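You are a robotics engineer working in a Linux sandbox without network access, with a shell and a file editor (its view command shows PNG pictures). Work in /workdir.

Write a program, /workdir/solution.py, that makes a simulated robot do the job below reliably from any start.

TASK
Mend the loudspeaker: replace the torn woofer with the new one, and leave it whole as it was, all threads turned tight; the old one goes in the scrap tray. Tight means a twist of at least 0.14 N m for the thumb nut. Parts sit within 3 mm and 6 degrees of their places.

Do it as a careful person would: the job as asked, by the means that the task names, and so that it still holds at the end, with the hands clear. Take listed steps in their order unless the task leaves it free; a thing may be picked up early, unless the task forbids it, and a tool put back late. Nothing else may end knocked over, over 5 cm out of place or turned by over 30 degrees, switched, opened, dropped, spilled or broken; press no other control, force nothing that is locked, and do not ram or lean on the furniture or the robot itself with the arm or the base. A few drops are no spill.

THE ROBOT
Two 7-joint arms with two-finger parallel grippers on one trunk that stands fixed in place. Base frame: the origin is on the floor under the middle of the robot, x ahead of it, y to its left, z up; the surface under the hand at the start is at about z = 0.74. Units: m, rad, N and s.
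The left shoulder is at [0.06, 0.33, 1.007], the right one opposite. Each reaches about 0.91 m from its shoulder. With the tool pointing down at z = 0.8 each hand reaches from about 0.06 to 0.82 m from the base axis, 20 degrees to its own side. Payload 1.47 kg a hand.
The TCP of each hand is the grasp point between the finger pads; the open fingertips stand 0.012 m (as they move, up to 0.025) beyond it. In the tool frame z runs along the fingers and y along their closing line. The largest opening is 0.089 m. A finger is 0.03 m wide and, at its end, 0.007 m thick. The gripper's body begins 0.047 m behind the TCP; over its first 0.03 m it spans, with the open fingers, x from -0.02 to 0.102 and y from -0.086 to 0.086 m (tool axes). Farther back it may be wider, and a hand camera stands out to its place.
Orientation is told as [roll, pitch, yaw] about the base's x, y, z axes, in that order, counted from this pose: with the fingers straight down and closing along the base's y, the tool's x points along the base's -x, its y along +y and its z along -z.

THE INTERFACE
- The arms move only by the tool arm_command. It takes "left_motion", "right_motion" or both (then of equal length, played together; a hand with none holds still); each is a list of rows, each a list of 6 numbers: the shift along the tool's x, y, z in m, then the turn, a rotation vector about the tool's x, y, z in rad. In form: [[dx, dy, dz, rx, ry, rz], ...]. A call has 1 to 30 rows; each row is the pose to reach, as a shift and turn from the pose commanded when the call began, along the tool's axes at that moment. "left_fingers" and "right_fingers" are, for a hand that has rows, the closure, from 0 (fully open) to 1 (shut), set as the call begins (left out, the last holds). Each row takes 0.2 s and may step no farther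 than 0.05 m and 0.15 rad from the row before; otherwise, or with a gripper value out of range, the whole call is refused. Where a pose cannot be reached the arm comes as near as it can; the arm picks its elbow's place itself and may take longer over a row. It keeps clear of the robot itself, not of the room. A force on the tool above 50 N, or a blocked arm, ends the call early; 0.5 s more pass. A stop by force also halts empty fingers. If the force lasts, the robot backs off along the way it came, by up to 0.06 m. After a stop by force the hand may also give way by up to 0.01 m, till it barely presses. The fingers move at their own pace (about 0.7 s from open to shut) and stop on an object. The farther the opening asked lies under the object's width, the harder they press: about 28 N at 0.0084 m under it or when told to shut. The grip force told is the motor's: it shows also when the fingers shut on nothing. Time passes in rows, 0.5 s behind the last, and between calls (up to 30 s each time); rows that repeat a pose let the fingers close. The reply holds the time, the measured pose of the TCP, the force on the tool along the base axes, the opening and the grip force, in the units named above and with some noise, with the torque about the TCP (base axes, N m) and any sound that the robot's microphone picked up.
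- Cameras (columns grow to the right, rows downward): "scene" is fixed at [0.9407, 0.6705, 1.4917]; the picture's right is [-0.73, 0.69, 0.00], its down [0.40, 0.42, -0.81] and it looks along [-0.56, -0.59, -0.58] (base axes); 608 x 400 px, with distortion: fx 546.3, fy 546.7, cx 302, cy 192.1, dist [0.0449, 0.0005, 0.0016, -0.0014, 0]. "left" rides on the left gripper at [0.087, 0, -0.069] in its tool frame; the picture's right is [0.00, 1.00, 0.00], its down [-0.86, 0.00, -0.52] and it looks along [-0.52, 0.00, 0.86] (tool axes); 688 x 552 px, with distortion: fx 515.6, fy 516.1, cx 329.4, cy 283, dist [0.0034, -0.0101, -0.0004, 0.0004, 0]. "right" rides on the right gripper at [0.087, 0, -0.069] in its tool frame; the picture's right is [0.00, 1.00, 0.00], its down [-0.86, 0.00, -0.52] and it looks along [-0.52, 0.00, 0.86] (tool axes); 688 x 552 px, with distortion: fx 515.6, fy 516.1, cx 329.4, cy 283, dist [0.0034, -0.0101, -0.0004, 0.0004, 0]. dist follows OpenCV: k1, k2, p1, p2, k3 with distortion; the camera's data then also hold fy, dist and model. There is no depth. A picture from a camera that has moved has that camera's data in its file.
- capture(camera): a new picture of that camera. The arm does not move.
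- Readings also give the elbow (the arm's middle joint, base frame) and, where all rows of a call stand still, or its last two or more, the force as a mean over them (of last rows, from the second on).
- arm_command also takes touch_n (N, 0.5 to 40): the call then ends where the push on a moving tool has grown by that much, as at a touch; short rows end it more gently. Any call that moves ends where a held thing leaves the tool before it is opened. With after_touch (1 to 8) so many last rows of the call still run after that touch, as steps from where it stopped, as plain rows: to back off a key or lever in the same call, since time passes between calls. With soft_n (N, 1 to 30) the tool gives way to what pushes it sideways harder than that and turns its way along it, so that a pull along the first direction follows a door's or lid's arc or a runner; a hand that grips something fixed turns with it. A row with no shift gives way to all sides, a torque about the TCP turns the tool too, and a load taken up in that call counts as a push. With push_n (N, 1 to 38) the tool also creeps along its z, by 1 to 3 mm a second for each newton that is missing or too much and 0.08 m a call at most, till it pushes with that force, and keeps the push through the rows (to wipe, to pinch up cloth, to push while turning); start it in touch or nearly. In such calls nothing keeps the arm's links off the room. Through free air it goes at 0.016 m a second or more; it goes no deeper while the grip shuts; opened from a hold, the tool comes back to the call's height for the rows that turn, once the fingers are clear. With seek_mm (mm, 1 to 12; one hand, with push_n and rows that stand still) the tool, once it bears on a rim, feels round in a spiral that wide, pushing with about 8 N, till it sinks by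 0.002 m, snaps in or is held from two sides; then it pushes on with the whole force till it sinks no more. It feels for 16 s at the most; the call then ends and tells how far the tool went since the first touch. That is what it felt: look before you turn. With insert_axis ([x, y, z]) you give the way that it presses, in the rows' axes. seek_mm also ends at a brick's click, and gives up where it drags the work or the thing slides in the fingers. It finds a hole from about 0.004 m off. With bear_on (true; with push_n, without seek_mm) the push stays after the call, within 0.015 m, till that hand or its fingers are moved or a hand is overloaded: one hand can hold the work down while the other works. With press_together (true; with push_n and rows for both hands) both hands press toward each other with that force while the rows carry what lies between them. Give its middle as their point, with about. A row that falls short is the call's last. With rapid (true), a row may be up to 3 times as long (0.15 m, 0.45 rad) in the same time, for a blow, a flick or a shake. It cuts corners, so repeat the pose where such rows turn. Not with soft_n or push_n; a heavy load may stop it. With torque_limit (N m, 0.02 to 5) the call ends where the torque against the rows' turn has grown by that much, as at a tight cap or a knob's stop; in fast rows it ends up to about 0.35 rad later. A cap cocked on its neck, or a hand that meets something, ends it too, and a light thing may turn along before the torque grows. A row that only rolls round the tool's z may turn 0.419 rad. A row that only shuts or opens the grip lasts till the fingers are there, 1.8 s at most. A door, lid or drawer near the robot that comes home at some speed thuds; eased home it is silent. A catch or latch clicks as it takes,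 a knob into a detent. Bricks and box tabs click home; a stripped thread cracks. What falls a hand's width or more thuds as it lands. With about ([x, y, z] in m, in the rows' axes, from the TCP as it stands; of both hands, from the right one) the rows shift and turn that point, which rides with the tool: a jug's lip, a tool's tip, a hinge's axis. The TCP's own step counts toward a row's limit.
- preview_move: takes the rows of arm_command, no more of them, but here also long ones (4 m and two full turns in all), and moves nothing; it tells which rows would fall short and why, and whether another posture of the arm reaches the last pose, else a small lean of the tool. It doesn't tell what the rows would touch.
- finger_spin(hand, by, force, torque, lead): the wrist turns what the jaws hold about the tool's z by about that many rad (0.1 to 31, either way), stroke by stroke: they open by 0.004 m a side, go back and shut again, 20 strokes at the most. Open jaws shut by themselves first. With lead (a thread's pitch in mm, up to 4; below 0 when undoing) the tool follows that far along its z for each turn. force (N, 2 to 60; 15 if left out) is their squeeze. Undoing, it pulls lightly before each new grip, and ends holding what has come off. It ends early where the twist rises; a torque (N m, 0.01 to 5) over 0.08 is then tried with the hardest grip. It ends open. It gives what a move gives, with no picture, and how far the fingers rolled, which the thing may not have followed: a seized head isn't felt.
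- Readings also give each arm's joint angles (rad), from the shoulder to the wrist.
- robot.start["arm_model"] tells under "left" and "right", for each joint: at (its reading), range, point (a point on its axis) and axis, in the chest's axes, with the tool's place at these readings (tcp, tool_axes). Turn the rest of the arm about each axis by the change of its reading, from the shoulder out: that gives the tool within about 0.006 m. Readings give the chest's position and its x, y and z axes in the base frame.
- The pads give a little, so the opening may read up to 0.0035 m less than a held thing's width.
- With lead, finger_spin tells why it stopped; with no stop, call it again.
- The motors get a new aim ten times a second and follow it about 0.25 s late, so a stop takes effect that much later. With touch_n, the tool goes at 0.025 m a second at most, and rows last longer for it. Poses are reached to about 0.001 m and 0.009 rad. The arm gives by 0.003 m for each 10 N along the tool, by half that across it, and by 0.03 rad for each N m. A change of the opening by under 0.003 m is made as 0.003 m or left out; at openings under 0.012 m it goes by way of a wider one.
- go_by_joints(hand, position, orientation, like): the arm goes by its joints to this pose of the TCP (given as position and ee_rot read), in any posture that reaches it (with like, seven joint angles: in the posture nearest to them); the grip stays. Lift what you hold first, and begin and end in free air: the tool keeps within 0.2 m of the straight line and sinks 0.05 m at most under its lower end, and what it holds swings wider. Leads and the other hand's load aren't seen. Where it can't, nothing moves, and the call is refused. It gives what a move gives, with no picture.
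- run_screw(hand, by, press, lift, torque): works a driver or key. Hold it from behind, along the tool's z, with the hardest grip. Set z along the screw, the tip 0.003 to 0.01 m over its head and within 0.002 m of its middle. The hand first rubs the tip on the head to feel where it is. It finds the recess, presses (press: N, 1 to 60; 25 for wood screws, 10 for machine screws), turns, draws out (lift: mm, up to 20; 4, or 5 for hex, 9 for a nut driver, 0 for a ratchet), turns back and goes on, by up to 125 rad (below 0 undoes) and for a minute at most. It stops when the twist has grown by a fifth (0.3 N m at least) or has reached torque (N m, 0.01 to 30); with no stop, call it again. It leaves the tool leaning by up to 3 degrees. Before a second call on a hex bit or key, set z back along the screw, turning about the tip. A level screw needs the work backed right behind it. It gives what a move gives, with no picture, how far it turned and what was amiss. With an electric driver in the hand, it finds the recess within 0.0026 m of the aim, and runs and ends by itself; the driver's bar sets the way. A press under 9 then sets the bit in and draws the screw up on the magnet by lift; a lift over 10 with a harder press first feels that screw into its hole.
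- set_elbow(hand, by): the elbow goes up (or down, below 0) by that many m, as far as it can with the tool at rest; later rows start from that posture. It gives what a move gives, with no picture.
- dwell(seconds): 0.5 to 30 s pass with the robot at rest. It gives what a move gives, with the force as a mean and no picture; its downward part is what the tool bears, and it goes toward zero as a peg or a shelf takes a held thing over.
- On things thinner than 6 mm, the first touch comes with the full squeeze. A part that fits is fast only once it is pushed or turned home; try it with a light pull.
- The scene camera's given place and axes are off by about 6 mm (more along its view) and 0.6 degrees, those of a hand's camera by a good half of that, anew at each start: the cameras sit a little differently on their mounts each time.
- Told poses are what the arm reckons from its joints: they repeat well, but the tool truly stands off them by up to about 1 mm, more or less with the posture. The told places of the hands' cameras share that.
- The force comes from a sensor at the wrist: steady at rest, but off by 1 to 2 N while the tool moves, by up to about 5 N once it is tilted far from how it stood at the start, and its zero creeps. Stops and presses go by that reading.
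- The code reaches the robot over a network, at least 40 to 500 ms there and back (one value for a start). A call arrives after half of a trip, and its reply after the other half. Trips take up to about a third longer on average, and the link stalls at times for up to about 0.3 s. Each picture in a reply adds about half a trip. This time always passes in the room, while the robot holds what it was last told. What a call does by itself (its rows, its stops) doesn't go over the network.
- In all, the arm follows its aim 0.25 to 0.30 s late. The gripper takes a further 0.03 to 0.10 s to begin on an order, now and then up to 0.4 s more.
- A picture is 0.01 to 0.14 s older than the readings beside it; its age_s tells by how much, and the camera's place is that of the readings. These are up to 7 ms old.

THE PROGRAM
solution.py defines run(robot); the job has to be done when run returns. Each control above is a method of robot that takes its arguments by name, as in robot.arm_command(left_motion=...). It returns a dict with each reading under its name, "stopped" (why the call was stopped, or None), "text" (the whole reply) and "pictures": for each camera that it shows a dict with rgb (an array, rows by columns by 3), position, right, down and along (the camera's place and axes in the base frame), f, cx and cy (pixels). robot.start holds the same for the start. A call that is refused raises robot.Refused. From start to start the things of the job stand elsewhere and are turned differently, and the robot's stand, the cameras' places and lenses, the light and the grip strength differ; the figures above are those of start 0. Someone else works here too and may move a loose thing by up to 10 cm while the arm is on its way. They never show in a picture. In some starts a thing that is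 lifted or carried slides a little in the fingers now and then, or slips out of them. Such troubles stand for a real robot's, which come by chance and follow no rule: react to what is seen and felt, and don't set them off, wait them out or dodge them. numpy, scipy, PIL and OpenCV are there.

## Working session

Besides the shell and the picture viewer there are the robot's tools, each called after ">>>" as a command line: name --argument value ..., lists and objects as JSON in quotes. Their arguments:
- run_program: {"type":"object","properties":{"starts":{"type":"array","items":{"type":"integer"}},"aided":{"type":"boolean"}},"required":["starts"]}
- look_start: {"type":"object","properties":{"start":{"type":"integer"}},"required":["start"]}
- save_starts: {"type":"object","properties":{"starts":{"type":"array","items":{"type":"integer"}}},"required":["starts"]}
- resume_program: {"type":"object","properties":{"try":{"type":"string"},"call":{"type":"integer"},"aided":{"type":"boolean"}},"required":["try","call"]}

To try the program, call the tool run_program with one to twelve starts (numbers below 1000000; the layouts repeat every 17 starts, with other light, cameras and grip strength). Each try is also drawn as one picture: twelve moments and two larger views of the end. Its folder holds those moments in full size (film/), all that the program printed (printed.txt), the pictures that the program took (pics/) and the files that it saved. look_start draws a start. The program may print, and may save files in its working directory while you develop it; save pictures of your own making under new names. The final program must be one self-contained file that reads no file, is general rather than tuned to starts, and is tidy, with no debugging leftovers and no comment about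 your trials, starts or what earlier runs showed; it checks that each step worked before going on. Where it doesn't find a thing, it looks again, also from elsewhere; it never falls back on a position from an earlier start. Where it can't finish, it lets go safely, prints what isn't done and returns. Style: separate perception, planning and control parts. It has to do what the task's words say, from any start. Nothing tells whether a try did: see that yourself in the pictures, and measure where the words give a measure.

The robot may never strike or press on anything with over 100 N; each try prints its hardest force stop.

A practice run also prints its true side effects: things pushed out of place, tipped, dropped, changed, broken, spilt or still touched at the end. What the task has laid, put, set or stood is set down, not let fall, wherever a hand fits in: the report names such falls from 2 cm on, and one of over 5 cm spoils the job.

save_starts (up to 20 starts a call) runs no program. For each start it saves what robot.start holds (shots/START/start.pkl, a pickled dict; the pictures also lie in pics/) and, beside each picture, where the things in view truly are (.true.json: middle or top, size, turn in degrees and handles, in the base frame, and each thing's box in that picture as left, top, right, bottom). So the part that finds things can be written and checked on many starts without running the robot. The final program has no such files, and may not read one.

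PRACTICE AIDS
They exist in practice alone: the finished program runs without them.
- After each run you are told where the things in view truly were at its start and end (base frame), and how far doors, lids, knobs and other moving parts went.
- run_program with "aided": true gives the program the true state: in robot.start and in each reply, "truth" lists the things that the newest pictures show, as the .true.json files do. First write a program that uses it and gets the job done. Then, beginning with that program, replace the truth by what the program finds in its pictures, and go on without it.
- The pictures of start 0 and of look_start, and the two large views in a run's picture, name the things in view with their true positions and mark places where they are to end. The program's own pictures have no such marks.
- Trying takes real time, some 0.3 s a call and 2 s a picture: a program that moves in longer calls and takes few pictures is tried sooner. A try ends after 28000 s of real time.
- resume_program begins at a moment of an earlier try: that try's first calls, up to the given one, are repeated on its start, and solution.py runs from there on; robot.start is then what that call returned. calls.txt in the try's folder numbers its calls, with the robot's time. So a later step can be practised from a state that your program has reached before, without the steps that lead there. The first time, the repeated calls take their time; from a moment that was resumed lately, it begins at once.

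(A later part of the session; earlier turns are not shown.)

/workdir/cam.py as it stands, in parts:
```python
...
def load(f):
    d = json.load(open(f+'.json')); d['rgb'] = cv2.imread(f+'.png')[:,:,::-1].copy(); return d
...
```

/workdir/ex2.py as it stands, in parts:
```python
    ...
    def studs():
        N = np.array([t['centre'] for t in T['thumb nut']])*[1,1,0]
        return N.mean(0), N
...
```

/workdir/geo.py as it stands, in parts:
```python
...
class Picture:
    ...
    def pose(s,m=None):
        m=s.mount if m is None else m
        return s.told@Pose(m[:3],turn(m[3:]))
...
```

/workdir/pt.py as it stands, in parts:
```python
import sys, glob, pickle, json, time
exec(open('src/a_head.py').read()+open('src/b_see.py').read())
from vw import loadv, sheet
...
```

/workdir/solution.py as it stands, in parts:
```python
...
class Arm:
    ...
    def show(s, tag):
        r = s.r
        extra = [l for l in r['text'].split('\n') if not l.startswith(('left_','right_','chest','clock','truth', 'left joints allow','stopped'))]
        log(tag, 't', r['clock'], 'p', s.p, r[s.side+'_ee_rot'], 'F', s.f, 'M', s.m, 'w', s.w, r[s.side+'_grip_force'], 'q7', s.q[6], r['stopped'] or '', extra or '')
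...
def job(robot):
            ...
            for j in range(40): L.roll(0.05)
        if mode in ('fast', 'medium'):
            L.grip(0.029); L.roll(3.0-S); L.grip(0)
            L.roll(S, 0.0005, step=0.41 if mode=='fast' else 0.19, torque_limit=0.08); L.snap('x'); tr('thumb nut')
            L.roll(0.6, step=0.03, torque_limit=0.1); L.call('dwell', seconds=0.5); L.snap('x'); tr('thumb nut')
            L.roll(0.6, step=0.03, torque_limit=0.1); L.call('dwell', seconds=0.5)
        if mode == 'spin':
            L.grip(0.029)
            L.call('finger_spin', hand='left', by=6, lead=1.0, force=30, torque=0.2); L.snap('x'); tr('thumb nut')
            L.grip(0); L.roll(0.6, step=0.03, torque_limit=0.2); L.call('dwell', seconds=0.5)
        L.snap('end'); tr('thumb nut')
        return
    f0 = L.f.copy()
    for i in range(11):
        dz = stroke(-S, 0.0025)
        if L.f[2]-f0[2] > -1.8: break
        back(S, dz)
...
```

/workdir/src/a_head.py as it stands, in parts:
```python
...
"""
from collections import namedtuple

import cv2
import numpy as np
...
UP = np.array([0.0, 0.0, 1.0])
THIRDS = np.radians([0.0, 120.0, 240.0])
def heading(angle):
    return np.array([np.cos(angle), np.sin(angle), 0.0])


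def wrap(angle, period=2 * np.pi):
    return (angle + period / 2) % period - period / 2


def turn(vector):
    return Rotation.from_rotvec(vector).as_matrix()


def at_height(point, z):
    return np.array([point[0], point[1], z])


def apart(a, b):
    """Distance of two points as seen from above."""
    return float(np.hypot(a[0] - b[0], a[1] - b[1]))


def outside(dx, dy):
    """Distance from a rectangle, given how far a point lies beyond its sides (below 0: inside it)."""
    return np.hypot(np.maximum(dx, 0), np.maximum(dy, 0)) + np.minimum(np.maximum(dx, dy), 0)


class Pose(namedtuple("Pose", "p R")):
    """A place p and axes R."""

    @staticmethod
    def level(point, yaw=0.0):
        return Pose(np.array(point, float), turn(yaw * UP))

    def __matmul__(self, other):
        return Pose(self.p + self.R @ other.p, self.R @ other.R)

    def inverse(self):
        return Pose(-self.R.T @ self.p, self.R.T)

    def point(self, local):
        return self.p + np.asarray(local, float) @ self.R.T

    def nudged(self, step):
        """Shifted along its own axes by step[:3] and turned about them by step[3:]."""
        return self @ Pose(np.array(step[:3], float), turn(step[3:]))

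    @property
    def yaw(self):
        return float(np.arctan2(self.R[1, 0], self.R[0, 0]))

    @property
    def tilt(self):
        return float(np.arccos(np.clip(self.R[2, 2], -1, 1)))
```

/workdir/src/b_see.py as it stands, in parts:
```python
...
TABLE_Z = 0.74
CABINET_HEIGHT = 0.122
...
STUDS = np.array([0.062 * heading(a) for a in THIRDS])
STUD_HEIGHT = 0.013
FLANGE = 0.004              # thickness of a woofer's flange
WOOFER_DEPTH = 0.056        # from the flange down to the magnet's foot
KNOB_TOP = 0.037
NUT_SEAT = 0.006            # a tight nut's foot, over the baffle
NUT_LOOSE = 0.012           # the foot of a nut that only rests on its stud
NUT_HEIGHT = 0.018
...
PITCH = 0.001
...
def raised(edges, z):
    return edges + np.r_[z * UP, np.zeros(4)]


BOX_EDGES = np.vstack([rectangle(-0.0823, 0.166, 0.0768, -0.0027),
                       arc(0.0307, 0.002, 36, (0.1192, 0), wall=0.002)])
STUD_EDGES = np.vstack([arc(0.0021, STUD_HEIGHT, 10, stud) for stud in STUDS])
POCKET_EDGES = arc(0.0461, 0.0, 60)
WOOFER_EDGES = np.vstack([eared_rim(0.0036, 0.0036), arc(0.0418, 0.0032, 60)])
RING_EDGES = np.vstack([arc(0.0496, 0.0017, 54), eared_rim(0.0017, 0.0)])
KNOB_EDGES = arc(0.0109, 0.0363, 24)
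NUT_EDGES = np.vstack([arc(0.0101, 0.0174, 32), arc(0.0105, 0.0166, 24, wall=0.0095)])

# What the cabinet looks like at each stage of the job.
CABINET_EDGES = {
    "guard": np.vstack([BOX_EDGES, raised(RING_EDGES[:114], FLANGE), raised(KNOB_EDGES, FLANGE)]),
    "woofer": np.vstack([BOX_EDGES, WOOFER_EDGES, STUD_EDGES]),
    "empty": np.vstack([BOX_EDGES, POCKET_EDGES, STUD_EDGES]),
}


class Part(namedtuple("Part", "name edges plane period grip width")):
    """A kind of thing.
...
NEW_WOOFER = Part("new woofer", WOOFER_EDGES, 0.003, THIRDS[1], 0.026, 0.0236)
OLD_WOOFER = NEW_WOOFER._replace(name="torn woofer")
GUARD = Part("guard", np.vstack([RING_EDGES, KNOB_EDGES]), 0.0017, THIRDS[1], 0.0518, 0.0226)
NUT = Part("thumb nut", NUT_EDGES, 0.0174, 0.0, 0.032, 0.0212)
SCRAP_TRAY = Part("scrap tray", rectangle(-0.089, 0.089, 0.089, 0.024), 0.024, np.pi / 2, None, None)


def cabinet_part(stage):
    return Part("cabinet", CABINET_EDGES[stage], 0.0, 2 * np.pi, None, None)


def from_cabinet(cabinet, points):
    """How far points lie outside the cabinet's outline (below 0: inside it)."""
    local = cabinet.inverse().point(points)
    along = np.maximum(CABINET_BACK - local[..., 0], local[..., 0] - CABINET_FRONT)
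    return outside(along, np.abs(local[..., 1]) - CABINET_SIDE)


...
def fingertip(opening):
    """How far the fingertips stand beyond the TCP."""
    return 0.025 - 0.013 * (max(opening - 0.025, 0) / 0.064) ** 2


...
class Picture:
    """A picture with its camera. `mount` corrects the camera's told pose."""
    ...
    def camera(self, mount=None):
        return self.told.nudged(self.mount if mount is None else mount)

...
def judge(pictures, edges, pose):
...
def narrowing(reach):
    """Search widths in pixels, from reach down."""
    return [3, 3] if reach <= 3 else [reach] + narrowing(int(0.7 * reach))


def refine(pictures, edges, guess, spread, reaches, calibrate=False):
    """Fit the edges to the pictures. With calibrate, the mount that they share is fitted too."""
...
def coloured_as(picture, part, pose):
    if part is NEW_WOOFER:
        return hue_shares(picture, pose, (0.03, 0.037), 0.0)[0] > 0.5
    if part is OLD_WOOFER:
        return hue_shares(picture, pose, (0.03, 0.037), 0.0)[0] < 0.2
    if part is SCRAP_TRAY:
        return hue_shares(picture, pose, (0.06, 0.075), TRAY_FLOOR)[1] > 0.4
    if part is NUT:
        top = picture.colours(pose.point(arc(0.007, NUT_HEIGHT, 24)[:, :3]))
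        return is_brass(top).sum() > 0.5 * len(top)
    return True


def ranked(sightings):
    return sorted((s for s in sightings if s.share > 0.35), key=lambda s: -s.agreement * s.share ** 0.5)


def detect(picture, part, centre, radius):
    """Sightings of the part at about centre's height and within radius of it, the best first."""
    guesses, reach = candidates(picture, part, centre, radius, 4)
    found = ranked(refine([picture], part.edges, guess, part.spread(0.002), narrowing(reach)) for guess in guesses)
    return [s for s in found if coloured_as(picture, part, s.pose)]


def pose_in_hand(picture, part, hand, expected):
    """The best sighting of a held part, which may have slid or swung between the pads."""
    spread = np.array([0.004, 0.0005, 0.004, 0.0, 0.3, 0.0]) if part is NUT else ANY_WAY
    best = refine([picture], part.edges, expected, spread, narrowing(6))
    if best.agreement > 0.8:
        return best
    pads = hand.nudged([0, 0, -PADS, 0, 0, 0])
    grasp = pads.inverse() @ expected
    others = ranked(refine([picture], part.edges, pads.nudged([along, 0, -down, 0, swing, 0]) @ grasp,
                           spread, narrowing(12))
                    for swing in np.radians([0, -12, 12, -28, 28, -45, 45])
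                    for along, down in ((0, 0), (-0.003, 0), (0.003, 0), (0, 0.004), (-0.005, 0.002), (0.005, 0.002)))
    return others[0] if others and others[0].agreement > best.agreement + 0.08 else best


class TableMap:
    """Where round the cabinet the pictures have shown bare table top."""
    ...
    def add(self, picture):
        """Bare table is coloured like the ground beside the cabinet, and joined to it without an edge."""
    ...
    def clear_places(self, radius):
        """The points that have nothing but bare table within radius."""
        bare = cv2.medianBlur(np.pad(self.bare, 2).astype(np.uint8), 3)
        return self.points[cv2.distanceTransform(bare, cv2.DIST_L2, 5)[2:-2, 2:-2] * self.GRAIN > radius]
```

View /workdir/tmp/m.png

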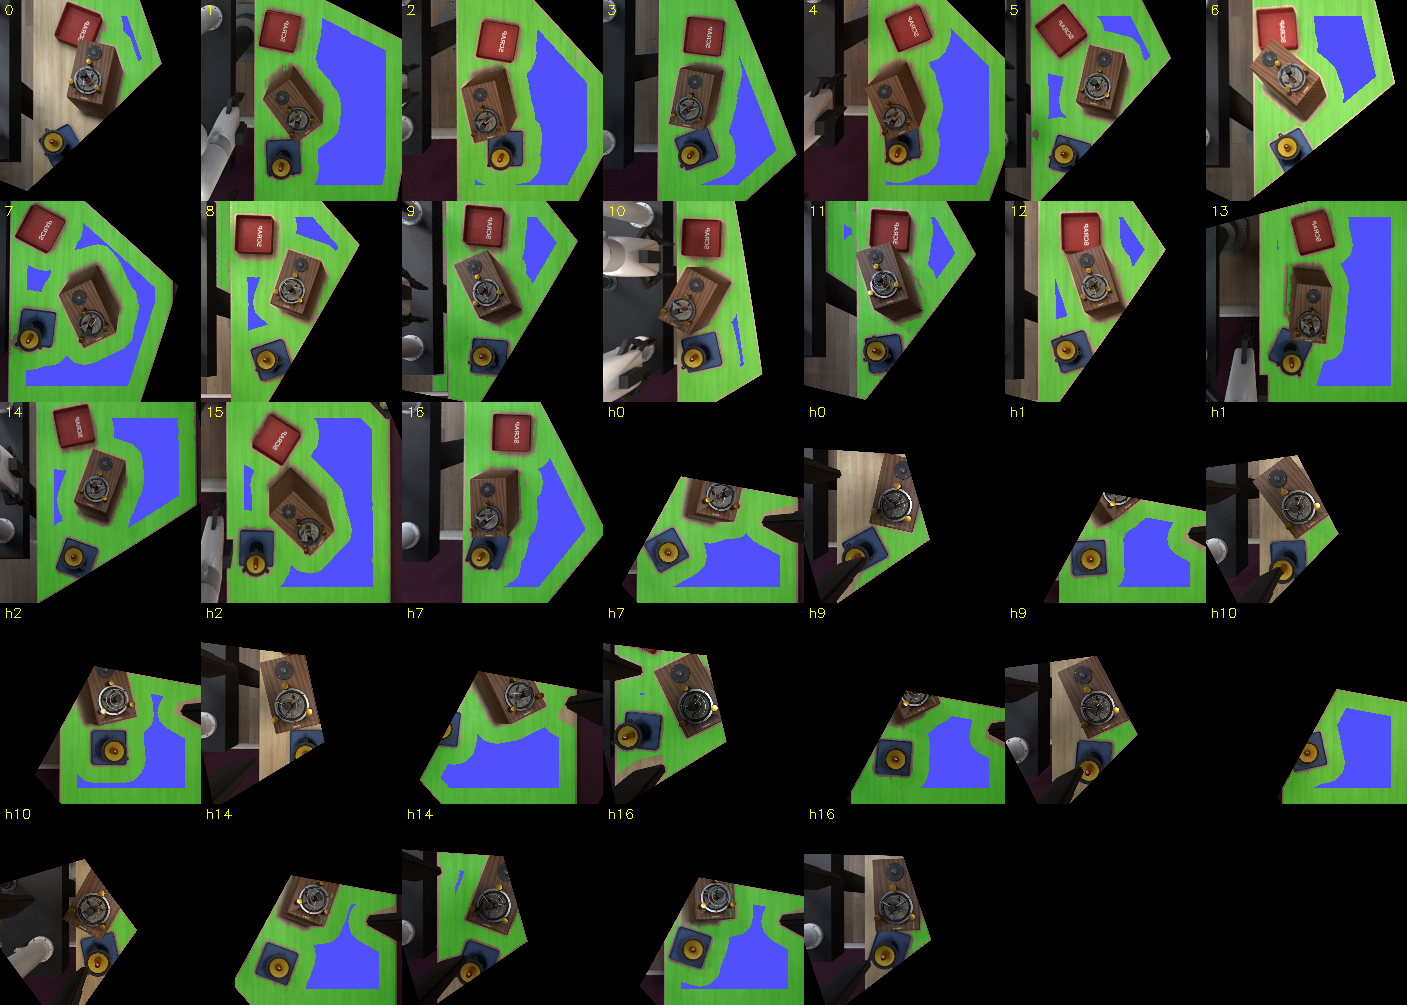

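```bash
cd /workdir; cat > src/c_plan.py <<'E'


# --------------------------------------------------------------------------
# Planning
#
# A hand's pose has its origin in the TCP, z up along the fingers, y along
# their closing line and x pointing away from the hand's camera.
# --------------------------------------------------------------------------

SHOULDER = np.array([0.06, 0.33, 1.007])
STRETCH = 0.643             # the farthest that the wrist is taken from the shoulder
NEAREST = 0.25              # the nearest that the TCP is brought to it
WRIST_LIMIT = 2.8
CRUISE = 0.118              # height over the baffle at which the empty hand travels
NUT_REACH = 0.692           # how far from the shoulder a nut can be worked on
PARKING = np.array([[x, side * y, 0.0] for x, y in ((-0.062, 0.056), (0.078, 0.040), (0.145, 0.055), (0.11, 0.058))
                    for side in (-1, 1)])


def bearing(point):
    return float(np.arctan2(point[1] - SHOULDER[1], point[0] - SHOULDER[0]))


def wrist_angle(hand):
    """The hand's turn from the way it stands with the wrist in the middle of its range."""
    return wrap(hand.yaw - bearing(hand.p) - np.pi)


def upright_hand(point, wrist=0.0):
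    return Pose.level(point, bearing(point) + np.pi + wrist)


def slack(hand):
    """How much farther the arm could stretch at this pose of the hand."""
    x, y, z = hand.lifted(0.247).inverse().point(SHOULDER)
    return STRETCH - np.hypot(np.hypot(x, y) - 0.076, z)


def within_reach(hand):
    for _ in range(5):
        outward = min(slack(hand), 0) + max(NEAREST - apart(hand.p, SHOULDER), 0)
        hand = hand.shifted(outward * heading(bearing(hand.p)))
    return hand


def viewing_pose(point, height, wrist):
    """The hand, height over the point, placed so that the point shows in the middle of its picture."""
    hand = upright_hand(point + height * UP, wrist)
    return within_reach(hand.nudged([0.087 - 0.445 * (height + 0.069), 0, 0, 0, 0, 0]))


def line(start, end, stride, spin=None):
    """Poses from start to end. spin is the turn about the vertical; by default the shorter way round."""
    spin = wrap(end.yaw - start.yaw) if spin is None else spin
    lean = Rotation.from_matrix(start.R.T @ turn(-spin * UP) @ end.R).as_rotvec()
    count = int(max(np.linalg.norm(end.p - start.p) / stride, (abs(spin) + np.linalg.norm(lean)) / 0.14)) + 1
    return [Pose(start.p + t * (end.p - start.p), turn(t * spin * UP) @ start.R @ turn(t * lean))
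            for t in np.arange(1, count + 1) / count]


def grip_pose(part, pose, spin, lean=0.0):
    """The hand on a part, turned by spin about the part's axis and leaning away from its camera."""
    pinch = pose.nudged([0, 0, part.grip - PADS, 0, 0, spin]).nudged([0, 0, 0, 0, lean, 0])
    return pinch.nudged([-0.012 * lean, 0, PADS, 0, 0, 0])


def body_room(hand, cabinet):
    """The gap between the gripper's body and the cabinet with what stands on it."""
    outline = hand.point([[x, y, 0.047] for x in (-0.11, -0.045, 0.025) for y in (-0.07, 0, 0.07)])
    over = outline[:, 2] - cabinet.p[2] - FLANGE - KNOB_TOP
    return np.maximum(from_cabinet(cabinet, outline), np.where(over > 0, 1.0, -1.0)).min()


def finger_room(hand, obstacles):
    """The gap between the fingers, opened for a nut, and round obstacles given as (middle, radius)."""
    gaps = [1.0]
    for middle, radius in obstacles:
        x, y, _ = np.abs(hand.inverse().point(middle))
        gaps.append(outside(x - 0.015, y - 0.024) - radius)
    return min(gaps)


def awkwardness(hand, cabinet):
    wrist = abs(wrist_angle(hand))
    return wrist + 20 * max(wrist - 2.2, 0) + 200 * max(0.02 - body_room(hand, cabinet), 0)


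def ear_spin(part, pose, target, cabinet, lean=0.0):
    """The best of the three grips that have one of the part's ears toward the hand's camera."""
    return min(THIRDS + np.pi, key=lambda spin: sum(awkwardness(grip_pose(part, place, spin, lean), cabinet)
                                                    for place in (pose, target) if place is not None))


def nut_yaw(point, wrist, cabinet, obstacles):
    """The hand's yaw for a nut at point: clear of all obstacles, and otherwise near the wrist angle given."""
    def cost(angle):
        hand = upright_hand(point + NUT.grip * UP, angle)
        room = min(finger_room(hand, obstacles), body_room(hand, cabinet) - 0.01)
        return abs(angle - wrist) + 1000 * max(0.006 - room, 0)
    return upright_hand(point, min(np.linspace(-2.3, 2.3, 47), key=cost)).yaw


def stroke_range(middle, radial, way):
    """Start and length of the longest wrist stroke on a nut, turning left (way 1) or right (way -1).

    middle is the yaw with the wrist in the middle of its range. The fingers come down
    on both sides of the nut along the guard's rim, where its wires leave room for them.
    """
    starts = middle - way * np.linspace(WRIST_LIMIT, 0, 60)
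    start = starts[np.abs(np.cos(starts - radial)) > 0.8][0]
    return start, middle + way * WRIST_LIMIT - start


def parking_place(cabinet, point, others):
    """The nearest free place for a nut on the baffle."""
    places = [place for place in cabinet.point(PARKING)
              if apart(place, SHOULDER) < NUT_REACH + 0.005 and all(apart(place, other) > 0.032 for other in others)]
    return min(places, key=lambda place: apart(place, point), default=None)


def way_round(cabinet, start, end):
    """Points for a nut's foot from over start to over end that keep beside the guard, not over it."""
    a, b = (cabinet.inverse().point(point) for point in (start, end))
    first = np.arctan2(a[1], a[0])
    sweep = wrap(np.arctan2(b[1], b[0]) - first)
    short = abs(sweep) < 0.7 and apart(start, end) < 0.06
    height = STUD_HEIGHT + 0.005 if short else NUT_LOOSE + NUT_HEIGHT + 0.005
    shares = np.linspace(0, 1, int(abs(sweep) / 0.4) + 2)
    radii = (1 - shares) * np.hypot(*a[:2]) + shares * np.hypot(*b[:2])
    return [cabinet.point(radius * heading(first + share * sweep) + height * UP) for share, radius in zip(shares, radii)]


def table_place(table, nearest_x):
    """The free place on the table that is nearest to the cabinet, or None."""
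    places = table.clear_places(0.085)
    ranges = np.linalg.norm((places - SHOULDER)[:, :2], axis=1)
    fine = (from_cabinet(table.cabinet, places) > 0.125) & (places[:, 0] > nearest_x) & (ranges > 0.3) & (ranges < 0.7)
    costs = np.linalg.norm(places - table.centre, axis=1) + 2 * np.maximum(ranges - 0.64, 0)
    return places[fine][costs[fine].argmin()] if fine.any() else None


def scrap_plan(tray):
    """Where the old woofer is to stand in the tray, and how far the hand must lean to reach that place."""
    middle = tray.p + (TRAY_FLOOR + WOOFER_DEPTH) * UP
    for lean, short in ((0, 0), (0, 0.01), (0, 0.02), (0.25, 0.01), (0.4, 0.015), (0.5, 0.02), (0.6, 0.035)):
        place = upright_hand(middle - short * heading(bearing(middle)))
        if slack(grip_pose(OLD_WOOFER, place, 0.0, lean)) > 0:
            return place.p, lean
    return None, 0.0


def sits_at(part, pose, seat):
    """Whether a woofer or the guard is down on its studs."""
    return (apart(pose.p, seat.p) < 0.0025 and abs(pose.p[2] - seat.p[2]) < 0.002 and pose.tilt < 0.04
            and abs(wrap(pose.yaw - seat.yaw, part.period)) < 0.06)


def stands_in(tray, woofer):
    x, y, z = tray.inverse().point(woofer.p)
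    return max(abs(x), abs(y)) < TRAY_HALF - 0.035 and z < TRAY_FLOOR + WOOFER_DEPTH + 0.008
E
cat > src/d_arm.py <<'E'


# --------------------------------------------------------------------------
# Control: one arm
# --------------------------------------------------------------------------

TOOL_AXES = np.diag([-1.0, 1.0, -1.0])      # between the hand's axes and the tool's, either way
OPEN = 0.089
STILL = np.zeros(6)

# A held part, its pose in the hand's frame, and the step from its fitted pose to its true one.
Load = namedtuple("Load", "part hold bias")


class Trouble(Exception):
    """A step did not go as planned."""


class Arm:
    def __init__(self, robot, side):
        self.robot, self.side = robot, side
        self.mount = np.zeros(6)
        self.load = None
        self._read(robot.start)
        self.aim = self.pose

    def _read(self, reply):
        mine = {key.split("_", 1)[1]: value for key, value in reply.items() if key.startswith(self.side + "_")}
        self.pose = Pose(np.array(mine["position"]), Rotation.from_euler("xyz", mine["ee_rot"]).as_matrix())
        self.force = np.array(mine.get("mean force", mine["contact_force"]))
        self.twist = mine["moment"][2]
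        self.opening = mine["grip_width"]
        self.wrist = mine["joint angles"][6]
        self.stopped = reply["stopped"]

    def call(self, control, aim=None, **arguments):
        """Run one of the robot's controls; aim is the pose that it commands if it runs to its end."""
        try:
            reply = getattr(self.robot, control)(**arguments)
        except self.robot.Refused as refusal:
            raise Trouble(f"the robot refused a move ({refusal})") from None
        self._read(reply)
        short = "out of reach" in reply["text"]
        self.aim = self.pose if aim is None or short or self.stopped else aim
        if self.load and self.opening < self.load.part.width / 2:
            raise Trouble(f"the {self.load.part.name} slipped out of the fingers")
        if short and aim is not None and np.linalg.norm(aim.p - self.pose.p) > 0.004:
            raise Trouble("a pose was out of reach")

    def play(self, rows, opening=None, **options):
        """Run rows given in the hand's axes. Tells whether a stop that was asked for ended them."""
        arguments = {self.side + "_motion": [(np.reshape(row, (2, 3)) @ TOOL_AXES).ravel().tolist() for row in rows]}
        if opening is not None:
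            arguments[self.side + "_fingers"] = 1 - opening / OPEN
        self.call("arm_command", None if "push_n" in options else self.aim.nudged(rows[-1]), **arguments, **options)
        if self.stopped and not options:
            raise Trouble(f"the arm was {self.stopped}")
        return bool(self.stopped)

    def follow(self, poses, opening=None, **options):
        for first in range(0, len(poses), 22):
            steps = [self.aim.inverse() @ pose for pose in poses[first:first + 22]]
            rows = [np.r_[step.p, Rotation.from_matrix(step.R).as_rotvec()] for step in steps]
            if self.play(rows, opening, **options):
                return True
        return False

    def wrist_at(self, hand):
        return wrap(self.wrist + wrist_angle(hand) - wrist_angle(self.aim))

    def move(self, target, opening=None, stride=0.02, **options):
        """Go straight to the target, turning the way that keeps the wrist in its range."""
        spin = self.wrist_at(target) - self.wrist + wrap(bearing(target.p) - bearing(self.aim.p))
        spin = spin if abs(wrap(target.yaw - self.aim.yaw)) > 0.2 else None
        return self.follow(line(self.aim, target, stride, spin), opening, **options)

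    def feel(self, target, force, stride=0.001):
        """Go toward the target till something is touched. Tells whether it was."""
        return self.move(target, stride=stride, touch_n=force)

    def settle(self, target):
        """Take out what is left of the miss after a move."""
        for _ in range(4):
            miss = target.p - self.pose.p
            twist = Rotation.from_matrix(target.R @ self.pose.R.T).as_rotvec()
            if np.linalg.norm(miss) < 0.0005 and np.linalg.norm(twist) < 0.012:
                return
            self.follow([Pose(self.aim.p + 0.8 * miss, turn(0.8 * twist) @ self.aim.R)])

    def fingers(self, opening):
        self.play([STILL], opening)

    def grip(self, part):
        self.fingers(0.0)
        if abs(self.opening - part.width) > 0.004:
            raise Trouble(f"the fingers did not shut on the {part.name}")

    def straighten(self, point):
        """Take the hand to the point in the posture that leaves the wrist its whole range."""
        hand = upright_hand(point)
        self.call("go_by_joints", hand, hand=self.side, position=[float(value) for value in point],
                  orientation=[0.0, 0.0, hand.yaw], like=[-bearing(point), 0.1, 0.0, 1.8, 0.0, 1.2, 0.0])

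    def picture(self):
        shot = self.robot.capture(camera=self.side)["pictures"][self.side]
        return Picture(shot, self.mount, self.opening)
E
python3 - <<'E'
s=open('/workdir/src/a_head.py').read()
s=s.replace('''    @property
    def yaw(self):''','''    def lifted(self, height):
        """Shifted along its own z."""
        return self.shifted(height * self.R[:, 2])

    def shifted(self, step):
        return Pose(self.p + step, self.R)

    @property
    def yaw(self):''')
open('/workdir/src/a_head.py','w').write(s)
E
```

```text
(no output)
```

```bash
cd /workdir; python3 - <<'E'
import pickle,numpy as np
from scipy.spatial.transform import Rotation as R
np.set_printoptions(precision=3,suppress=True,linewidth=200)
for i in range(17):
    s=pickle.load(open(f'shots/{i}/start.pkl','rb')); p=s['pictures']['left']
    T=R.from_euler('xyz',s['left_ee_rot']).as_matrix()@np.diag([-1,1,-1])
    print(i,T.T@(p['position']-np.array(s['left_position'])),T.T@p['along'],p['f'],p['rgb'].shape[:2],s['chest position'],s['left_position'],s['right_position'],s['right_ee_rot'][2])
E
for d in runs/006_start* runs/007_start*; do echo -n "$d "; grep -h "^grip" $d/log.txt | grep -E "w 0.02[0-3]" | sed -E 's/.* w [0-9.]+ ([0-9.]+) .*/\1/' | sort -n | awk '{a[NR]=$1} END{print a[int(NR/2)]}'; done
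```

```text
0 [ 0.087 -0.    -0.069] [-0.517 -0.     0.856] 515.6 (552, 688) [-0.0002, -0.0001, 1.007] [0.4323, 0.2377, 1.0534] [0.3844, -0.0762, 1.1487] 0.0
1 [ 0.087 -0.    -0.069] [-0.518  0.001  0.855] 515.6 (552, 688) [0.0, -0.0, 1.007] [0.3403, 0.1938, 1.1405] [0.3636, -0.1472, 1.1505] -0.002
2 [ 0.087 -0.    -0.068] [-0.517  0.001  0.856] 515.6 (552, 688) [0.0001, 0.0, 1.0069] [0.3455, 0.3081, 1.1476] [0.3862, -0.0648, 1.0758] 0.002
3 [ 0.087 -0.    -0.069] [-0.517 -0.001  0.856] 515.6 (552, 688) [-0.0, -0.0, 1.0071] [0.3588, 0.1563, 1.1193] [0.3621, -0.1497, 1.1493] -0.002
4 [ 0.086 -0.    -0.069] [-0.517  0.     0.856] 515.6 (552, 688) [-0.0001, -0.0002, 1.0071] [0.3482, 0.3042, 1.1075] [0.4599, -0.0531, 1.1043] 0.0
5 [ 0.087  0.    -0.068] [-0.517  0.001  0.856] 515.6 (552, 688) [-0.0001, 0.0001, 1.0069] [0.4028, 0.2287, 1.0884] [0.3705, -0.1265, 1.1458] 0.001
6 [ 0.087  0.    -0.069] [-0.517 -0.001  0.856] 515.6 (552, 688) [0.0002, 0.0, 1.007] [0.4179, 0.1984, 1.0908] [0.3793, -0.0962, 1.1366] 0.0
7 [ 0.087  0.    -0.068] [-0.518 -0.001  0.855] 515.6 (552, 688) [-0.0, 0.0, 1.0071] [0.3568, 0.2937, 1.0993] [0.3764, -0.1073, 1.1475] 0.0
8 [ 0.087 -0.    -0.069] [-0.516 -0.001  0.856] 515.6 (552, 688) [-0.0, 0.0, 1.0071] [0.3649, 0.1415, 1.1206] [0.3704, -0.1257, 1.1125] 0.0
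9 [ 0.087 -0.    -0.068] [-0.517  0.001  0.856] 515.6 (552, 688) [0.0001, 0.0, 1.007] [0.4123, 0.2104, 1.0717] [0.3705, -0.1255, 1.0706] 0.002
10 [ 0.087  0.    -0.068] [-0.517  0.     0.856] 515.6 (552, 688) [-0.0, -0.0, 1.0069] [0.4114, 0.2122, 1.0552] [0.4539, -0.0913, 1.0493] 0.0
11 [ 0.087  0.    -0.068] [-0.517 -0.     0.856] 515.6 (552, 688) [-0.0001, -0.0, 1.0068] [0.343, 0.1903, 1.1523] [0.3893, -0.046, 1.0594] 0.0
12 [ 0.087  0.    -0.069] [-0.518  0.001  0.856] 515.6 (552, 688) [0.0002, -0.0, 1.0071] [0.3621, 0.1504, 1.1537] [0.3584, -0.1572, 1.087] 0.003
13 [ 0.087  0.    -0.068] [-0.517 -0.001  0.856] 515.6 (552, 688) [-0.0001, 0.0, 1.0069] [0.3459, 0.1841, 1.137] [0.373, -0.1196, 1.1307] 0.0
14 [ 0.087  0.    -0.069] [-0.517  0.001  0.856] 515.6 (552, 688) [0.0, 0.0002, 1.0071] [0.3577, 0.2935, 1.0877] [0.3799, -0.0949, 1.1192] 0.002
15 [ 0.087  0.    -0.069] [-0.518  0.001  0.855] 515.6 (552, 688) [0.0, 0.0, 1.0069] [0.3558, 0.2957, 1.1366] [0.3864, -0.061, 1.0694] 0.001
16 [ 0.087 -0.    -0.069] [-0.519  0.001  0.855] 515.6 (552, 688) [0.0001, -0.0001, 1.0071] [0.3836, 0.2588, 1.127] [0.38, -0.0952, 1.1117] 0.0
runs/006_start0 27.9
runs/006_start1 27.9
runs/006_start10 27.9
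runs/006_start14 28.0
runs/006_start16 27.8
runs/006_start2 27.9
runs/006_start7 27.8
runs/006_start9 27.9
runs/007_start0 
runs/007_start1 28.2
runs/007_start15 27.6
runs/007_start2 28.1
runs/007_start3 27.8
runs/007_start4 28.1
runs/007_start5 27.9
```

```bash
cd /workdir; python3 - <<'E'
s=open('src/b_see.py').read()
s=s.replace('''# What the cabinet looks like at each stage of the job.
CABINET_EDGES = {
    "guard": np.vstack([BOX_EDGES, raised(RING_EDGES[:114], FLANGE), raised(KNOB_EDGES, FLANGE)]),
    "woofer": np.vstack([BOX_EDGES, WOOFER_EDGES, STUD_EDGES]),
    "empty": np.vstack([BOX_EDGES, POCKET_EDGES, STUD_EDGES]),
}
''','''# The cabinet whole, without its guard, and empty.
CABINET_STAGES = (np.vstack([BOX_EDGES, raised(RING_EDGES[:114], FLANGE), raised(KNOB_EDGES, FLANGE)]),
                  np.vstack([BOX_EDGES, WOOFER_EDGES, STUD_EDGES]),
                  np.vstack([BOX_EDGES, POCKET_EDGES, STUD_EDGES]))
''')
s=s.replace('''NUT = Part("thumb nut", NUT_EDGES, 0.0174, 0.0, 0.032, 0.0212)
''','''NUT = Part("thumb nut", NUT_EDGES, 0.0174, 0.0, 0.032, 0.0212)
NUTS = [NUT._replace(name=f"{which} thumb nut") for which in ("first", "second", "third")]
''')
s=s.replace('''

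def cabinet_part(stage):
    return Part("cabinet", CABINET_EDGES[stage], 0.0, 2 * np.pi, None, None)
''','''CABINET = Part("cabinet", BOX_EDGES, 0.0, 2 * np.pi, None, None)
LOUDSPEAKER = CABINET._replace(edges=CABINET_STAGES[0])
''')
s=s.replace('    if part is NUT:\n','    if part in NUTS:\n').replace('if part is NUT else','if part in NUTS else')
s=s.replace('''def pose_in_hand(''','''def recognise(pictures, part, lead, others=()):
    """The part's pose near the lead, as the pictures show it together, or None. It is not at one of the others."""
    guesses = [lead] + [s.pose for picture in pictures for s in detect(picture, part, lead.p, 0.04)[:3]]
    spread = part.spread(0.004, 0.05 * (part.period == THIRDS[1]))
    for found in ranked(refine(pictures, part.edges, guess, spread, narrowing(12)) for guess in guesses):
        if (found.agreement > 0.6 and all(apart(found.pose.p, other) > 0.012 for other in others)
                and any(coloured_as(picture, part, found.pose) for picture in pictures)):
            turns = wrap(found.pose.yaw - lead.yaw, part.period or 1e-9) + lead.yaw - found.pose.yaw
            return found.pose.nudged([0, 0, 0, 0, 0, turns])
    return None


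def cabinet_exactly(pictures, pose):
    """The cabinet's pose, sharpened by whatever its woofer opening holds."""
    best = ranked(refine(pictures, edges, pose, CABINET.spread(0.0005), narrowing(5)) for edges in CABINET_STAGES)
    return best[0].pose if best and best[0].agreement > 0.72 else pose


def nut_on_stud(pictures, stud):
    """The pose of the nut on this stud, or None."""
    guesses = [Pose.level(stud + foot * UP) for foot in (NUT_SEAT, NUT_LOOSE)]
    for found in ranked(refine(pictures, NUT.edges, guess, NUT.spread(0.003), narrowing(8)) for guess in guesses):
        if (found.agreement > 0.5 and apart(found.pose.p, stud) < 0.004
                and all(coloured_as(picture, NUTS[0], found.pose) for picture in pictures)):
            return found.pose
    return None


def pose_in_hand(''')
open('src/b_see.py','w').write(s)

s=open('src/d_arm.py').read()
s=s.replace('''        self.aim = self.pose if aim is None or short or self.stopped else aim
''','''        astray = aim is None or np.linalg.norm(aim.p - self.pose.p) > 0.004
        self.aim = self.pose if astray or short or self.stopped else aim
''')
s=s.replace('''        if short and aim is not None and np.linalg.norm(aim.p - self.pose.p) > 0.004:
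''','''        if short and astray:
''')
s=s.replace('''    def wrist_at(self, hand):
        return wrap(self.wrist + wrist_angle(hand) - wrist_angle(self.aim))

    def move(self, target, opening=None, stride=0.02, **options):
        """Go straight to the target, turning the way that keeps the wrist in its range."""
        spin = self.wrist_at(target) - self.wrist + wrap(bearing(target.p) - bearing(self.aim.p))
        spin = spin if abs(wrap(target.yaw - self.aim.yaw)) > 0.2 else None
        return self.follow(line(self.aim, target, stride, spin), opening, **options)
''','''    def middle_yaw(self, point):
        """The hand's yaw at the point with the wrist in the middle of its range."""
        return self.aim.yaw + wrap(bearing(point) - bearing(self.aim.p)) - self.wrist / WRIST_SHARE

    def move(self, target, opening=None, stride=0.02, **options):
        """Go straight to the target, turning the way that keeps the wrist in its range."""
        spin, middle = wrap(target.yaw - self.aim.yaw), self.middle_yaw(target.p)
        if abs(spin) > 0.2:
            spin = middle + wrap(target.yaw - middle) - self.aim.yaw
        return self.follow(line(self.aim, target, stride, spin), opening, **options)
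''')
s=s.replace('''                return
            self.follow([Pose(self.aim.p + 0.8 * miss, turn(0.8 * twist) @ self.aim.R)])
''','''                break
            self.follow([Pose(self.aim.p + 0.8 * miss, turn(0.8 * twist) @ self.aim.R)])
        self.aim = target
''')
s=s.replace('''STILL = np.zeros(6)
''','''STILL = np.zeros(6)
WRIST_SHARE = 0.94          # of a turn of the hand; the rest of the arm does the remainder
''')
s=s.replace('''        """Take out what is left of the miss after a move."""
''','''        """Go to a target close by, and take out what is left of the miss."""
        self.move(target)
''')
open('src/d_arm.py','w').write(s)
s=open('src/c_plan.py').read()
s=s.replace('''def line(start, end, stride, spin=None):
    """Poses from start to end. spin is the turn about the vertical; by default the shorter way round."""
    spin = wrap(end.yaw - start.yaw) if spin is None else spin
''','''def line(start, end, stride, spin):
    """Poses from start to end, turning by spin about the vertical."""
''')
s=s.replace('int(abs(sweep) / 0.4) + 2','int(abs(sweep) / 0.7) + 2')
s=s.replace('''def nut_yaw(''','''def standing_pose(point, hold, cabinet):
    """The level pose at the point in which a held part is best put down."""
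    def cost(pose):
        hand = pose @ hold.inverse()
        return awkwardness(hand, cabinet) + 1000 * max(-slack(hand), 0)
    return min((Pose.level(point, yaw) for yaw in np.radians(np.arange(0, 360, 5))), key=cost)


def nut_yaw(''')
open('src/c_plan.py','w').write(s)
E
cat > src/e_bench.py <<'E'


# --------------------------------------------------------------------------
# Control: looking for things, picking them up and putting them down
# --------------------------------------------------------------------------

RIGHT_REST = np.array([0.25, -0.45, 1.1])
LOOKOUT = np.array([0.40, 0.36, 1.2])
WORKSPACE = np.array([0.55, 0.1, TABLE_Z])
SWEEP = ((0.6, 0.4), (0.6, 0.1), (0.55, -0.2), (0.35, -0.1), (0.35, 0.3))
NUT_OPENING = 0.028


class Bench:
    """The left arm at the table, with what it knows of the things there."""

    def __init__(self, robot):
        self.robot = robot
        self.arm = Arm(robot, "left")
        self.baffle = TABLE_Z + CABINET_HEIGHT
        self.cabinet = None
        self.places = {}        # by name: where a thing was last seen or left
        self.rests = {}         # by name: where a woofer or the guard can be put back
        self.views, self.viewed, self.viewpoint = [], None, None

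    # Looking

    def hop(self, target, opening=None, height=None):
        """Rise to travelling height, go across, and come down to the target."""
        arm, height = self.arm, height or self.baffle + CRUISE
        if arm.aim.p[2] < height - 0.005:
            arm.move(within_reach(Pose(at_height(arm.aim.p, height), arm.aim.R)))
        over = within_reach(Pose(at_height(target.p, max(height, target.p[2])), target.R))
        arm.move(over, opening, stride=0.025 if arm.load else 0.04)
        if np.linalg.norm(over.p - target.p) > 0.0001:
            arm.move(target)

    def view(self, point, height, wrist):
        self.hop(viewing_pose(point, height, wrist), OPEN)
        return self.arm.picture()

    def two_views(self, point):
        """Close pictures of the point from two sides; the last ones, if the arm has not stirred since."""
        if self.viewpoint is not self.arm.aim or np.linalg.norm(point - self.viewed) > 0.1:
            height = max(CRUISE, self.baffle + CRUISE - point[2])
            wrists = sorted((-1.3, 1.3), key=lambda wrist: abs(wrist - self.arm.wrist))
            self.views = [self.view(point, height, wrist) for wrist in wrists]
            self.viewed, self.viewpoint = point, self.arm.aim
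        return self.views

    def scene(self):
        self.hop(upright_hand(LOOKOUT))
        return Picture(self.robot.capture(camera="scene")["pictures"]["scene"])

    def survey(self, near):
        """Ever wider views, each with the middle and the radius of the ground that it shows."""
        if near is not None:
            for wrist in (2.3, -1.0):
                yield self.view(at_height(near.p, self.baffle), 0.22, wrist), near.p, 0.17
        yield self.scene(), WORKSPACE, 0.55
        for point in SWEEP:
            yield self.view(at_height(point, self.baffle), 0.25, 2.3 * (point[0] > 0.5)), point, 0.25

    def levels(self, part):
        """The heights at which the part may stand."""
        table = self.baffle - CABINET_HEIGHT
        if part is SCRAP_TRAY:
            return [table]
        if part.name == CABINET.name:
            return [self.baffle]
        if part in NUTS or part is GUARD:
            return [self.baffle + 0.004, table + 0.002]
        return [table + WOOFER_DEPTH + 0.002, self.baffle, self.baffle + WOOFER_DEPTH]

    def leads(self, part):
        """Poses at which the part may be, the likeliest first."""
        near = self.places.get(part.name)
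        if near is not None:
            yield near
        for picture, centre, radius in self.survey(near):
            seen = ranked(s for z in self.levels(part) for s in detect(picture, part, at_height(centre, z), radius))
            yield from (s.pose for s in seen[:4] if s.agreement > 0.5)

    def other_nuts(self, nut):
        return [self.places[other.name].p for other in NUTS if other is not nut and other.name in self.places]

    def find(self, part):
        others = self.other_nuts(part) if part in NUTS else []
        for lead in self.leads(part):
            if all(apart(lead.p, other) > 0.012 for other in others):
                pose = recognise(self.two_views(lead.p), part, lead, others)
                if pose is not None:
                    self.places[part.name] = pose
                    return pose
        raise Trouble(f"the {part.name} is nowhere to be seen")

    def look_at_cabinet(self):
        pose = self.find(CABINET)
        if apart(pose.p, self.viewed) > 0.02:
            self.viewpoint = None
            pose = self.find(CABINET)
        pose = cabinet_exactly(self.views, Pose.level(at_height(pose.p, self.baffle), pose.yaw))
        self.cabinet = self.places[CABINET.name] = Pose.level(at_height(pose.p, self.baffle), pose.yaw)

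    def free_place(self):
        table = TableMap(self.cabinet)
        nearest_x = min(pose.p[0] for pose in self.places.values())
        beyond = self.cabinet.shifted([0.05, 0.15, 0.0])
        for picture, _, _ in self.survey(beyond):
            table.add(picture)
            place = table_place(table, nearest_x)
            if place is not None:
                return place
        raise Trouble("there is no free place on the table")

    # Getting ready

    def clear_the_way(self):
        right = Arm(self.robot, "right")
        right.follow(line(right.aim, Pose(RIGHT_REST, right.aim.R), 0.035, 0.0))
        self.arm.straighten(LOOKOUT)

    def calibrate(self):
        """Fit the hand camera's mount to views of the loudspeaker from all sides, and feel its height."""
        arm = self.arm
        for lead in self.leads(LOUDSPEAKER):
            far = self.view(at_height(lead.p, self.baffle), 0.19, 0.0)
            rough = detect(far, LOUDSPEAKER, at_height(lead.p, self.baffle), 0.06)
            if not rough or rough[0].agreement < 0.5:
                continue
            guess = Pose.level(at_height(rough[0].pose.p, self.baffle), rough[0].pose.yaw)
            pictures = [far] + [self.view(guess.p, CRUISE, wrist) for wrist in (-2.4, -0.8, 0.8, 2.4)]
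            found = refine(pictures, LOUDSPEAKER.edges, guess, CABINET.spread(1e-5), narrowing(20), calibrate=True)
            if found.agreement > 0.7:
                break
        else:
            raise Trouble("the loudspeaker is nowhere to be seen")
        knob = Pose.level(found.pose.p + (FLANGE + KNOB_TOP + fingertip(0.0)) * UP, arm.aim.yaw)
        arm.fingers(0.0)
        arm.move(knob.lifted(0.015))
        if not arm.feel(knob.lifted(-0.015), 2.5) or abs(arm.pose.p[2] - knob.p[2]) > 0.01:
            raise Trouble("the guard's knob is not where it was seen")
        self.baffle += arm.pose.p[2] - knob.p[2] + 0.0005
        guess = Pose(at_height(found.pose.p, self.baffle), found.pose.R)
        found = refine(pictures, LOUDSPEAKER.edges, guess, CABINET.spread(1e-5), narrowing(8), calibrate=True)
        arm.mount = far.mount
        self.cabinet = self.places[CABINET.name] = found.pose

    # Handling

    def close_on(self, part, pose, spin, lean=0.0):
        """Come down on the part, with a last look from close by, and shut the fingers. Gives its pose."""
        arm = self.arm
        self.hop(grip_pose(part, pose, spin, lean).lifted(0.04), part.width + (0.008 if part in NUTS else 0.011))
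        seen = refine([arm.picture()], part.edges, pose, part.spread(0.0001), narrowing(8))
        if seen.agreement < 0.5:
            raise Trouble(f"the {part.name} is no longer where it was")
        grip = grip_pose(part, seen.pose, spin, lean)
        arm.settle(grip.lifted(0.025))
        if not arm.feel(grip, 5, stride=0.004):
            arm.settle(grip)
        elif np.linalg.norm(arm.pose.p - grip.p) > 0.003:
            raise Trouble(f"the fingers met something on the way to the {part.name}")
        arm.grip(part)
        return seen.pose

    def pick(self, part, pose, spin, lean=0.0):
        arm = self.arm
        if pose.tilt < 0.04:
            pose = Pose.level(pose.p, pose.yaw)
        pose = self.close_on(part, pose, spin, lean)
        hold = arm.pose.inverse() @ pose
        hold = hold.shifted([0, -hold.p[1], 0])
        seen = pose_in_hand(arm.picture(), part, arm.pose, arm.pose @ hold)
        bias = seen.pose.inverse() @ arm.pose @ hold
        if seen.agreement < 0.5 or np.linalg.norm(bias.p) > 0.003 or bias.tilt > 0.1:
            bias = Pose.level(np.zeros(3))
        arm.load = Load(part, hold, bias)
        if arm.feel(arm.aim.shifted(0.016 * UP), 14, stride=0.004):
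            arm.move(arm.aim.shifted([0, 0, -0.001]))
            arm.load = None
            raise Trouble(f"the {part.name} is caught")

    def held_pose(self):
        return self.arm.pose @ self.arm.load.hold

    def hand_for(self, pose):
        return pose @ self.arm.load.hold.inverse()

    def check_hold(self):
        """Look whether the load has slid in the fingers, and allow for it. Tells whether it has."""
        arm = self.arm
        part, hold, bias = arm.load
        seen = pose_in_hand(arm.picture(), part, arm.pose, arm.pose @ hold @ bias.inverse())
        now = arm.pose.inverse() @ seen.pose @ bias
        change = hold.inverse() @ now
        shift, swing = (0.002, 0.14) if part in NUTS else (0.001, 0.02)
        slid = seen.agreement > 0.5 and (np.linalg.norm(change.p) > shift or change.tilt > swing)
        if slid:
            arm.load = Load(part, now, bias)
        return slid

    def carry(self, target, gap):
        """Take the held woofer or guard, clear over the nuts, to gap above the target."""
        part, hold, _ = self.arm.load
        clear = self.baffle + NUT_HEIGHT + 0.012 + (0.0 if part is GUARD else WOOFER_DEPTH)
        over = Pose(at_height(target.p, clear if gap is None else target.p[2] + gap), target.R)
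        self.hop(self.hand_for(over), height=clear - (target.R @ hold.R.T @ hold.p)[2])
        if self.check_hold():
            self.arm.move(self.hand_for(over))

    def let_go(self):
        arm, part = self.arm, self.arm.load.part
        self.places[part.name], arm.load = self.held_pose(), None
        arm.fingers(part.width + (0.008 if part in NUTS else 0.011))
        arm.move(arm.aim.lifted(0.035))

    def lower_on(self, target, force):
        """Lower the load till it bears on something. Gives the gap that is left above the target."""
        for _ in range(2):
            touched = self.arm.feel(self.hand_for(target.lifted(-0.007)), force)
            gap = self.held_pose().p[2] - target.p[2]
            if not touched:
                raise Trouble(f"there is nothing under the {self.arm.load.part.name}")
            if gap < 0.002:
                break
        return gap

    def set_down(self, point):
        """Stand the held woofer or guard at the point."""
        part, hold, _ = self.arm.load
        target = standing_pose(point, hold, self.cabinet)
        self.carry(target, 0.035)
        if self.arm.feel(self.hand_for(target.lifted(0.007)), 4, stride=0.004) or self.lower_on(target, 3) > 0.007:
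            raise Trouble(f"something is in the way under the {part.name}")
        self.let_go()

    def seat(self, seat):
        """Put the held woofer or guard down over the studs."""
        arm, part = self.arm, self.arm.load.part
        hover = Pose(at_height(seat.p, self.baffle + STUD_HEIGHT + 0.004), seat.R)
        self.carry(seat, None)
        if arm.feel(self.hand_for(hover), 4, stride=0.004):
            raise Trouble(f"something is in the way under the {part.name}")
        self.check_hold()
        arm.settle(self.hand_for(hover))
        if not arm.feel(self.hand_for(seat.lifted(-0.005)), 4):
            raise Trouble(f"there is nothing under the {part.name}")
        if self.held_pose().p[2] - seat.p[2] > 0.0015:
            arm.play([STILL] * 3, push_n=8, seek_mm=3)
        if self.held_pose().p[2] - seat.p[2] > 0.003:
            raise Trouble(f"the {part.name} does not go down over the studs")
        self.let_go()

    def obstacles(self, nut):
        """What the fingers must keep clear of on the baffle."""
        return ([(stud, 0.003) for stud in self.cabinet.point(STUDS)] + [(self.cabinet.p, 0.04)]
                + [(other, 0.011) for other in self.other_nuts(nut)])

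    def pick_nut(self, nut, pose, wrist):
        if abs(pose.p[2] - self.baffle) < 0.003:
            pose = Pose(at_height(pose.p, self.baffle), pose.R)
        self.pick(nut, pose, nut_yaw(pose.p, wrist, self.cabinet, self.obstacles(nut)) - pose.yaw)

    def carry_nut(self, point, yaw):
        """Take the held nut round the guard to the point, where the hand has the yaw given."""
        arm = self.arm
        foot = arm.load.hold.p
        way = way_round(self.cabinet, self.held_pose().p, point)
        for index, waypoint in enumerate(way + [point]):
            hand = Pose.level(waypoint, yaw if index else arm.aim.yaw)
            arm.move(Pose(hand.point(-foot), hand.R), stride=0.015)

    def park_nut(self):
        nut = self.arm.load.part
        place = parking_place(self.cabinet, self.held_pose().p, self.other_nuts(nut))
        if place is None:
            raise Trouble("there is no room for a nut on the baffle")
        self.carry_nut(place + 0.006 * UP, nut_yaw(place, self.arm.wrist, self.cabinet, self.obstacles(nut)))
        if self.lower_on(Pose(place, self.held_pose().R), 2) > 0.006:
            raise Trouble(f"something is in the way under the {nut.name}")
        self.let_go()

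    def free_hand(self):
        """After a trouble: put back what is still held, or note where it fell."""
        arm = self.arm
        if arm.load and arm.opening < arm.load.part.width / 2:
            self.places[arm.load.part.name], arm.load = self.held_pose(), None
        if arm.load is None:
            if arm.opening < NUT_OPENING - 0.003:
                arm.fingers(NUT_OPENING)
            return
        part = arm.load.part
        if part in NUTS:
            self.park_nut()
        elif from_cabinet(self.cabinet, self.rests[part.name].p) < 0:
            self.seat(self.rests[part.name])
        else:
            self.set_down(self.rests[part.name].p)

    def withdraw(self):
        """Let go of anything on whatever is below it, and take the hand clear."""
        arm = self.arm
        if arm.load and arm.opening > arm.load.part.width / 2:
            arm.feel(Pose(at_height(arm.aim.p, self.baffle - CABINET_HEIGHT + 0.02), arm.aim.R), 3, stride=0.003)
            self.let_go()
        arm.load = None
        self.free_hand()
        self.hop(upright_hand(LOOKOUT), OPEN)
E
cat > src/f_job.py <<'E'


# --------------------------------------------------------------------------
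# Control: the thumb nuts' threads
# --------------------------------------------------------------------------

LOWEST_GRIP = 0.0425        # TCP over the baffle; lower down the fingertips meet the guard
THREAD_TURNS = 40.0         # rad from a nut's seat to the top of its stud
SNUG, TIGHT = 0.08, 0.22    # N m
MOST_STROKES = 16


class Thread:
    """Wrist strokes on a nut that stands on its stud. way is 1 to undo it and -1 to do it up."""

    def __init__(self, bench, nut, point, way):
        self.bench, self.arm, self.nut, self.way = bench, bench.arm, nut, way
        self.axis, self.foot = at_height(point, bench.baffle), point[2] - bench.baffle
        outward = point - bench.cabinet.p
        self.start, self.span = stroke_range(self.arm.middle_yaw(point), np.arctan2(outward[1], outward[0]), way)
        self.turned = 0.0
        self.free_force, self.free_twist = 0.0, 0.0

    def grip_pose(self):
        return Pose.level(self.axis + max(LOWEST_GRIP, self.foot + NUT.grip + 0.002) * UP, self.start)

    def zero_the_sensor(self):
        self.arm.play([STILL] * 3)
        self.free_force, self.free_twist = self.arm.force[2], self.arm.twist

    def take_hold(self):
        arm, grip = self.arm, self.grip_pose()
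        self.bench.hop(grip.lifted(0.03), NUT_OPENING)
        arm.settle(grip.lifted(0.02))
        self.zero_the_sensor()
        if arm.feel(grip, 6, stride=0.004) and arm.pose.p[2] > grip.p[2] + 0.002:
            raise Trouble(f"the fingers met something on the way to the {self.nut.name}")
        arm.settle(grip)
        arm.grip(self.nut)

    def stroke(self, angle, pull=False, **options):
        """Turn the nut, following its thread, and end with a light pull if asked. Tells whether it was stopped."""
        arm, before = self.arm, self.arm.pose.yaw
        count = int(abs(angle) / 0.41) + 1
        rows = [np.array([0, 0, PITCH * a / (2 * np.pi), 0, 0, a]) for a in angle * np.arange(1, count + 1) / count]
        stopped = arm.play(rows + [rows[-1] + [0, 0, 0.0025, 0, 0, 0]] * (3 * pull), **options)
        if arm.opening < NUT.width / 2:
            raise Trouble(f"the {self.nut.name} slipped out of the fingers")
        angle = self.way * ((self.way * (arm.pose.yaw - before) + 0.3) % (2 * np.pi) - 0.3) if stopped else angle
        self.turned += angle
        self.foot = np.clip(self.foot + PITCH * angle / (2 * np.pi), NUT_SEAT, NUT_LOOSE)
        return stopped

    def holds(self):
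        """After a pull: whether the thread has held the nut back."""
        return self.arm.force[2] - self.free_force < -1.8

    def regrip(self):
        """Open, turn back clear over the guard, and take the nut again."""
        arm = self.arm
        arm.fingers(NUT_OPENING)
        back, self.turned = -self.turned, 0.0
        back += wrap(self.start - arm.aim.yaw - back)
        place = arm.aim.inverse().point(self.grip_pose().p)
        count = int(abs(back) / 0.41) + 1
        rows = [[0, 0, 0.017, 0, 0, a] for a in back * np.arange(count + 1) / count]
        arm.play(rows + [np.r_[place + lift * UP, 0, 0, back] for lift in (0.017, 0.008, 0, 0)])
        if arm.force[2] - self.free_force > 8:
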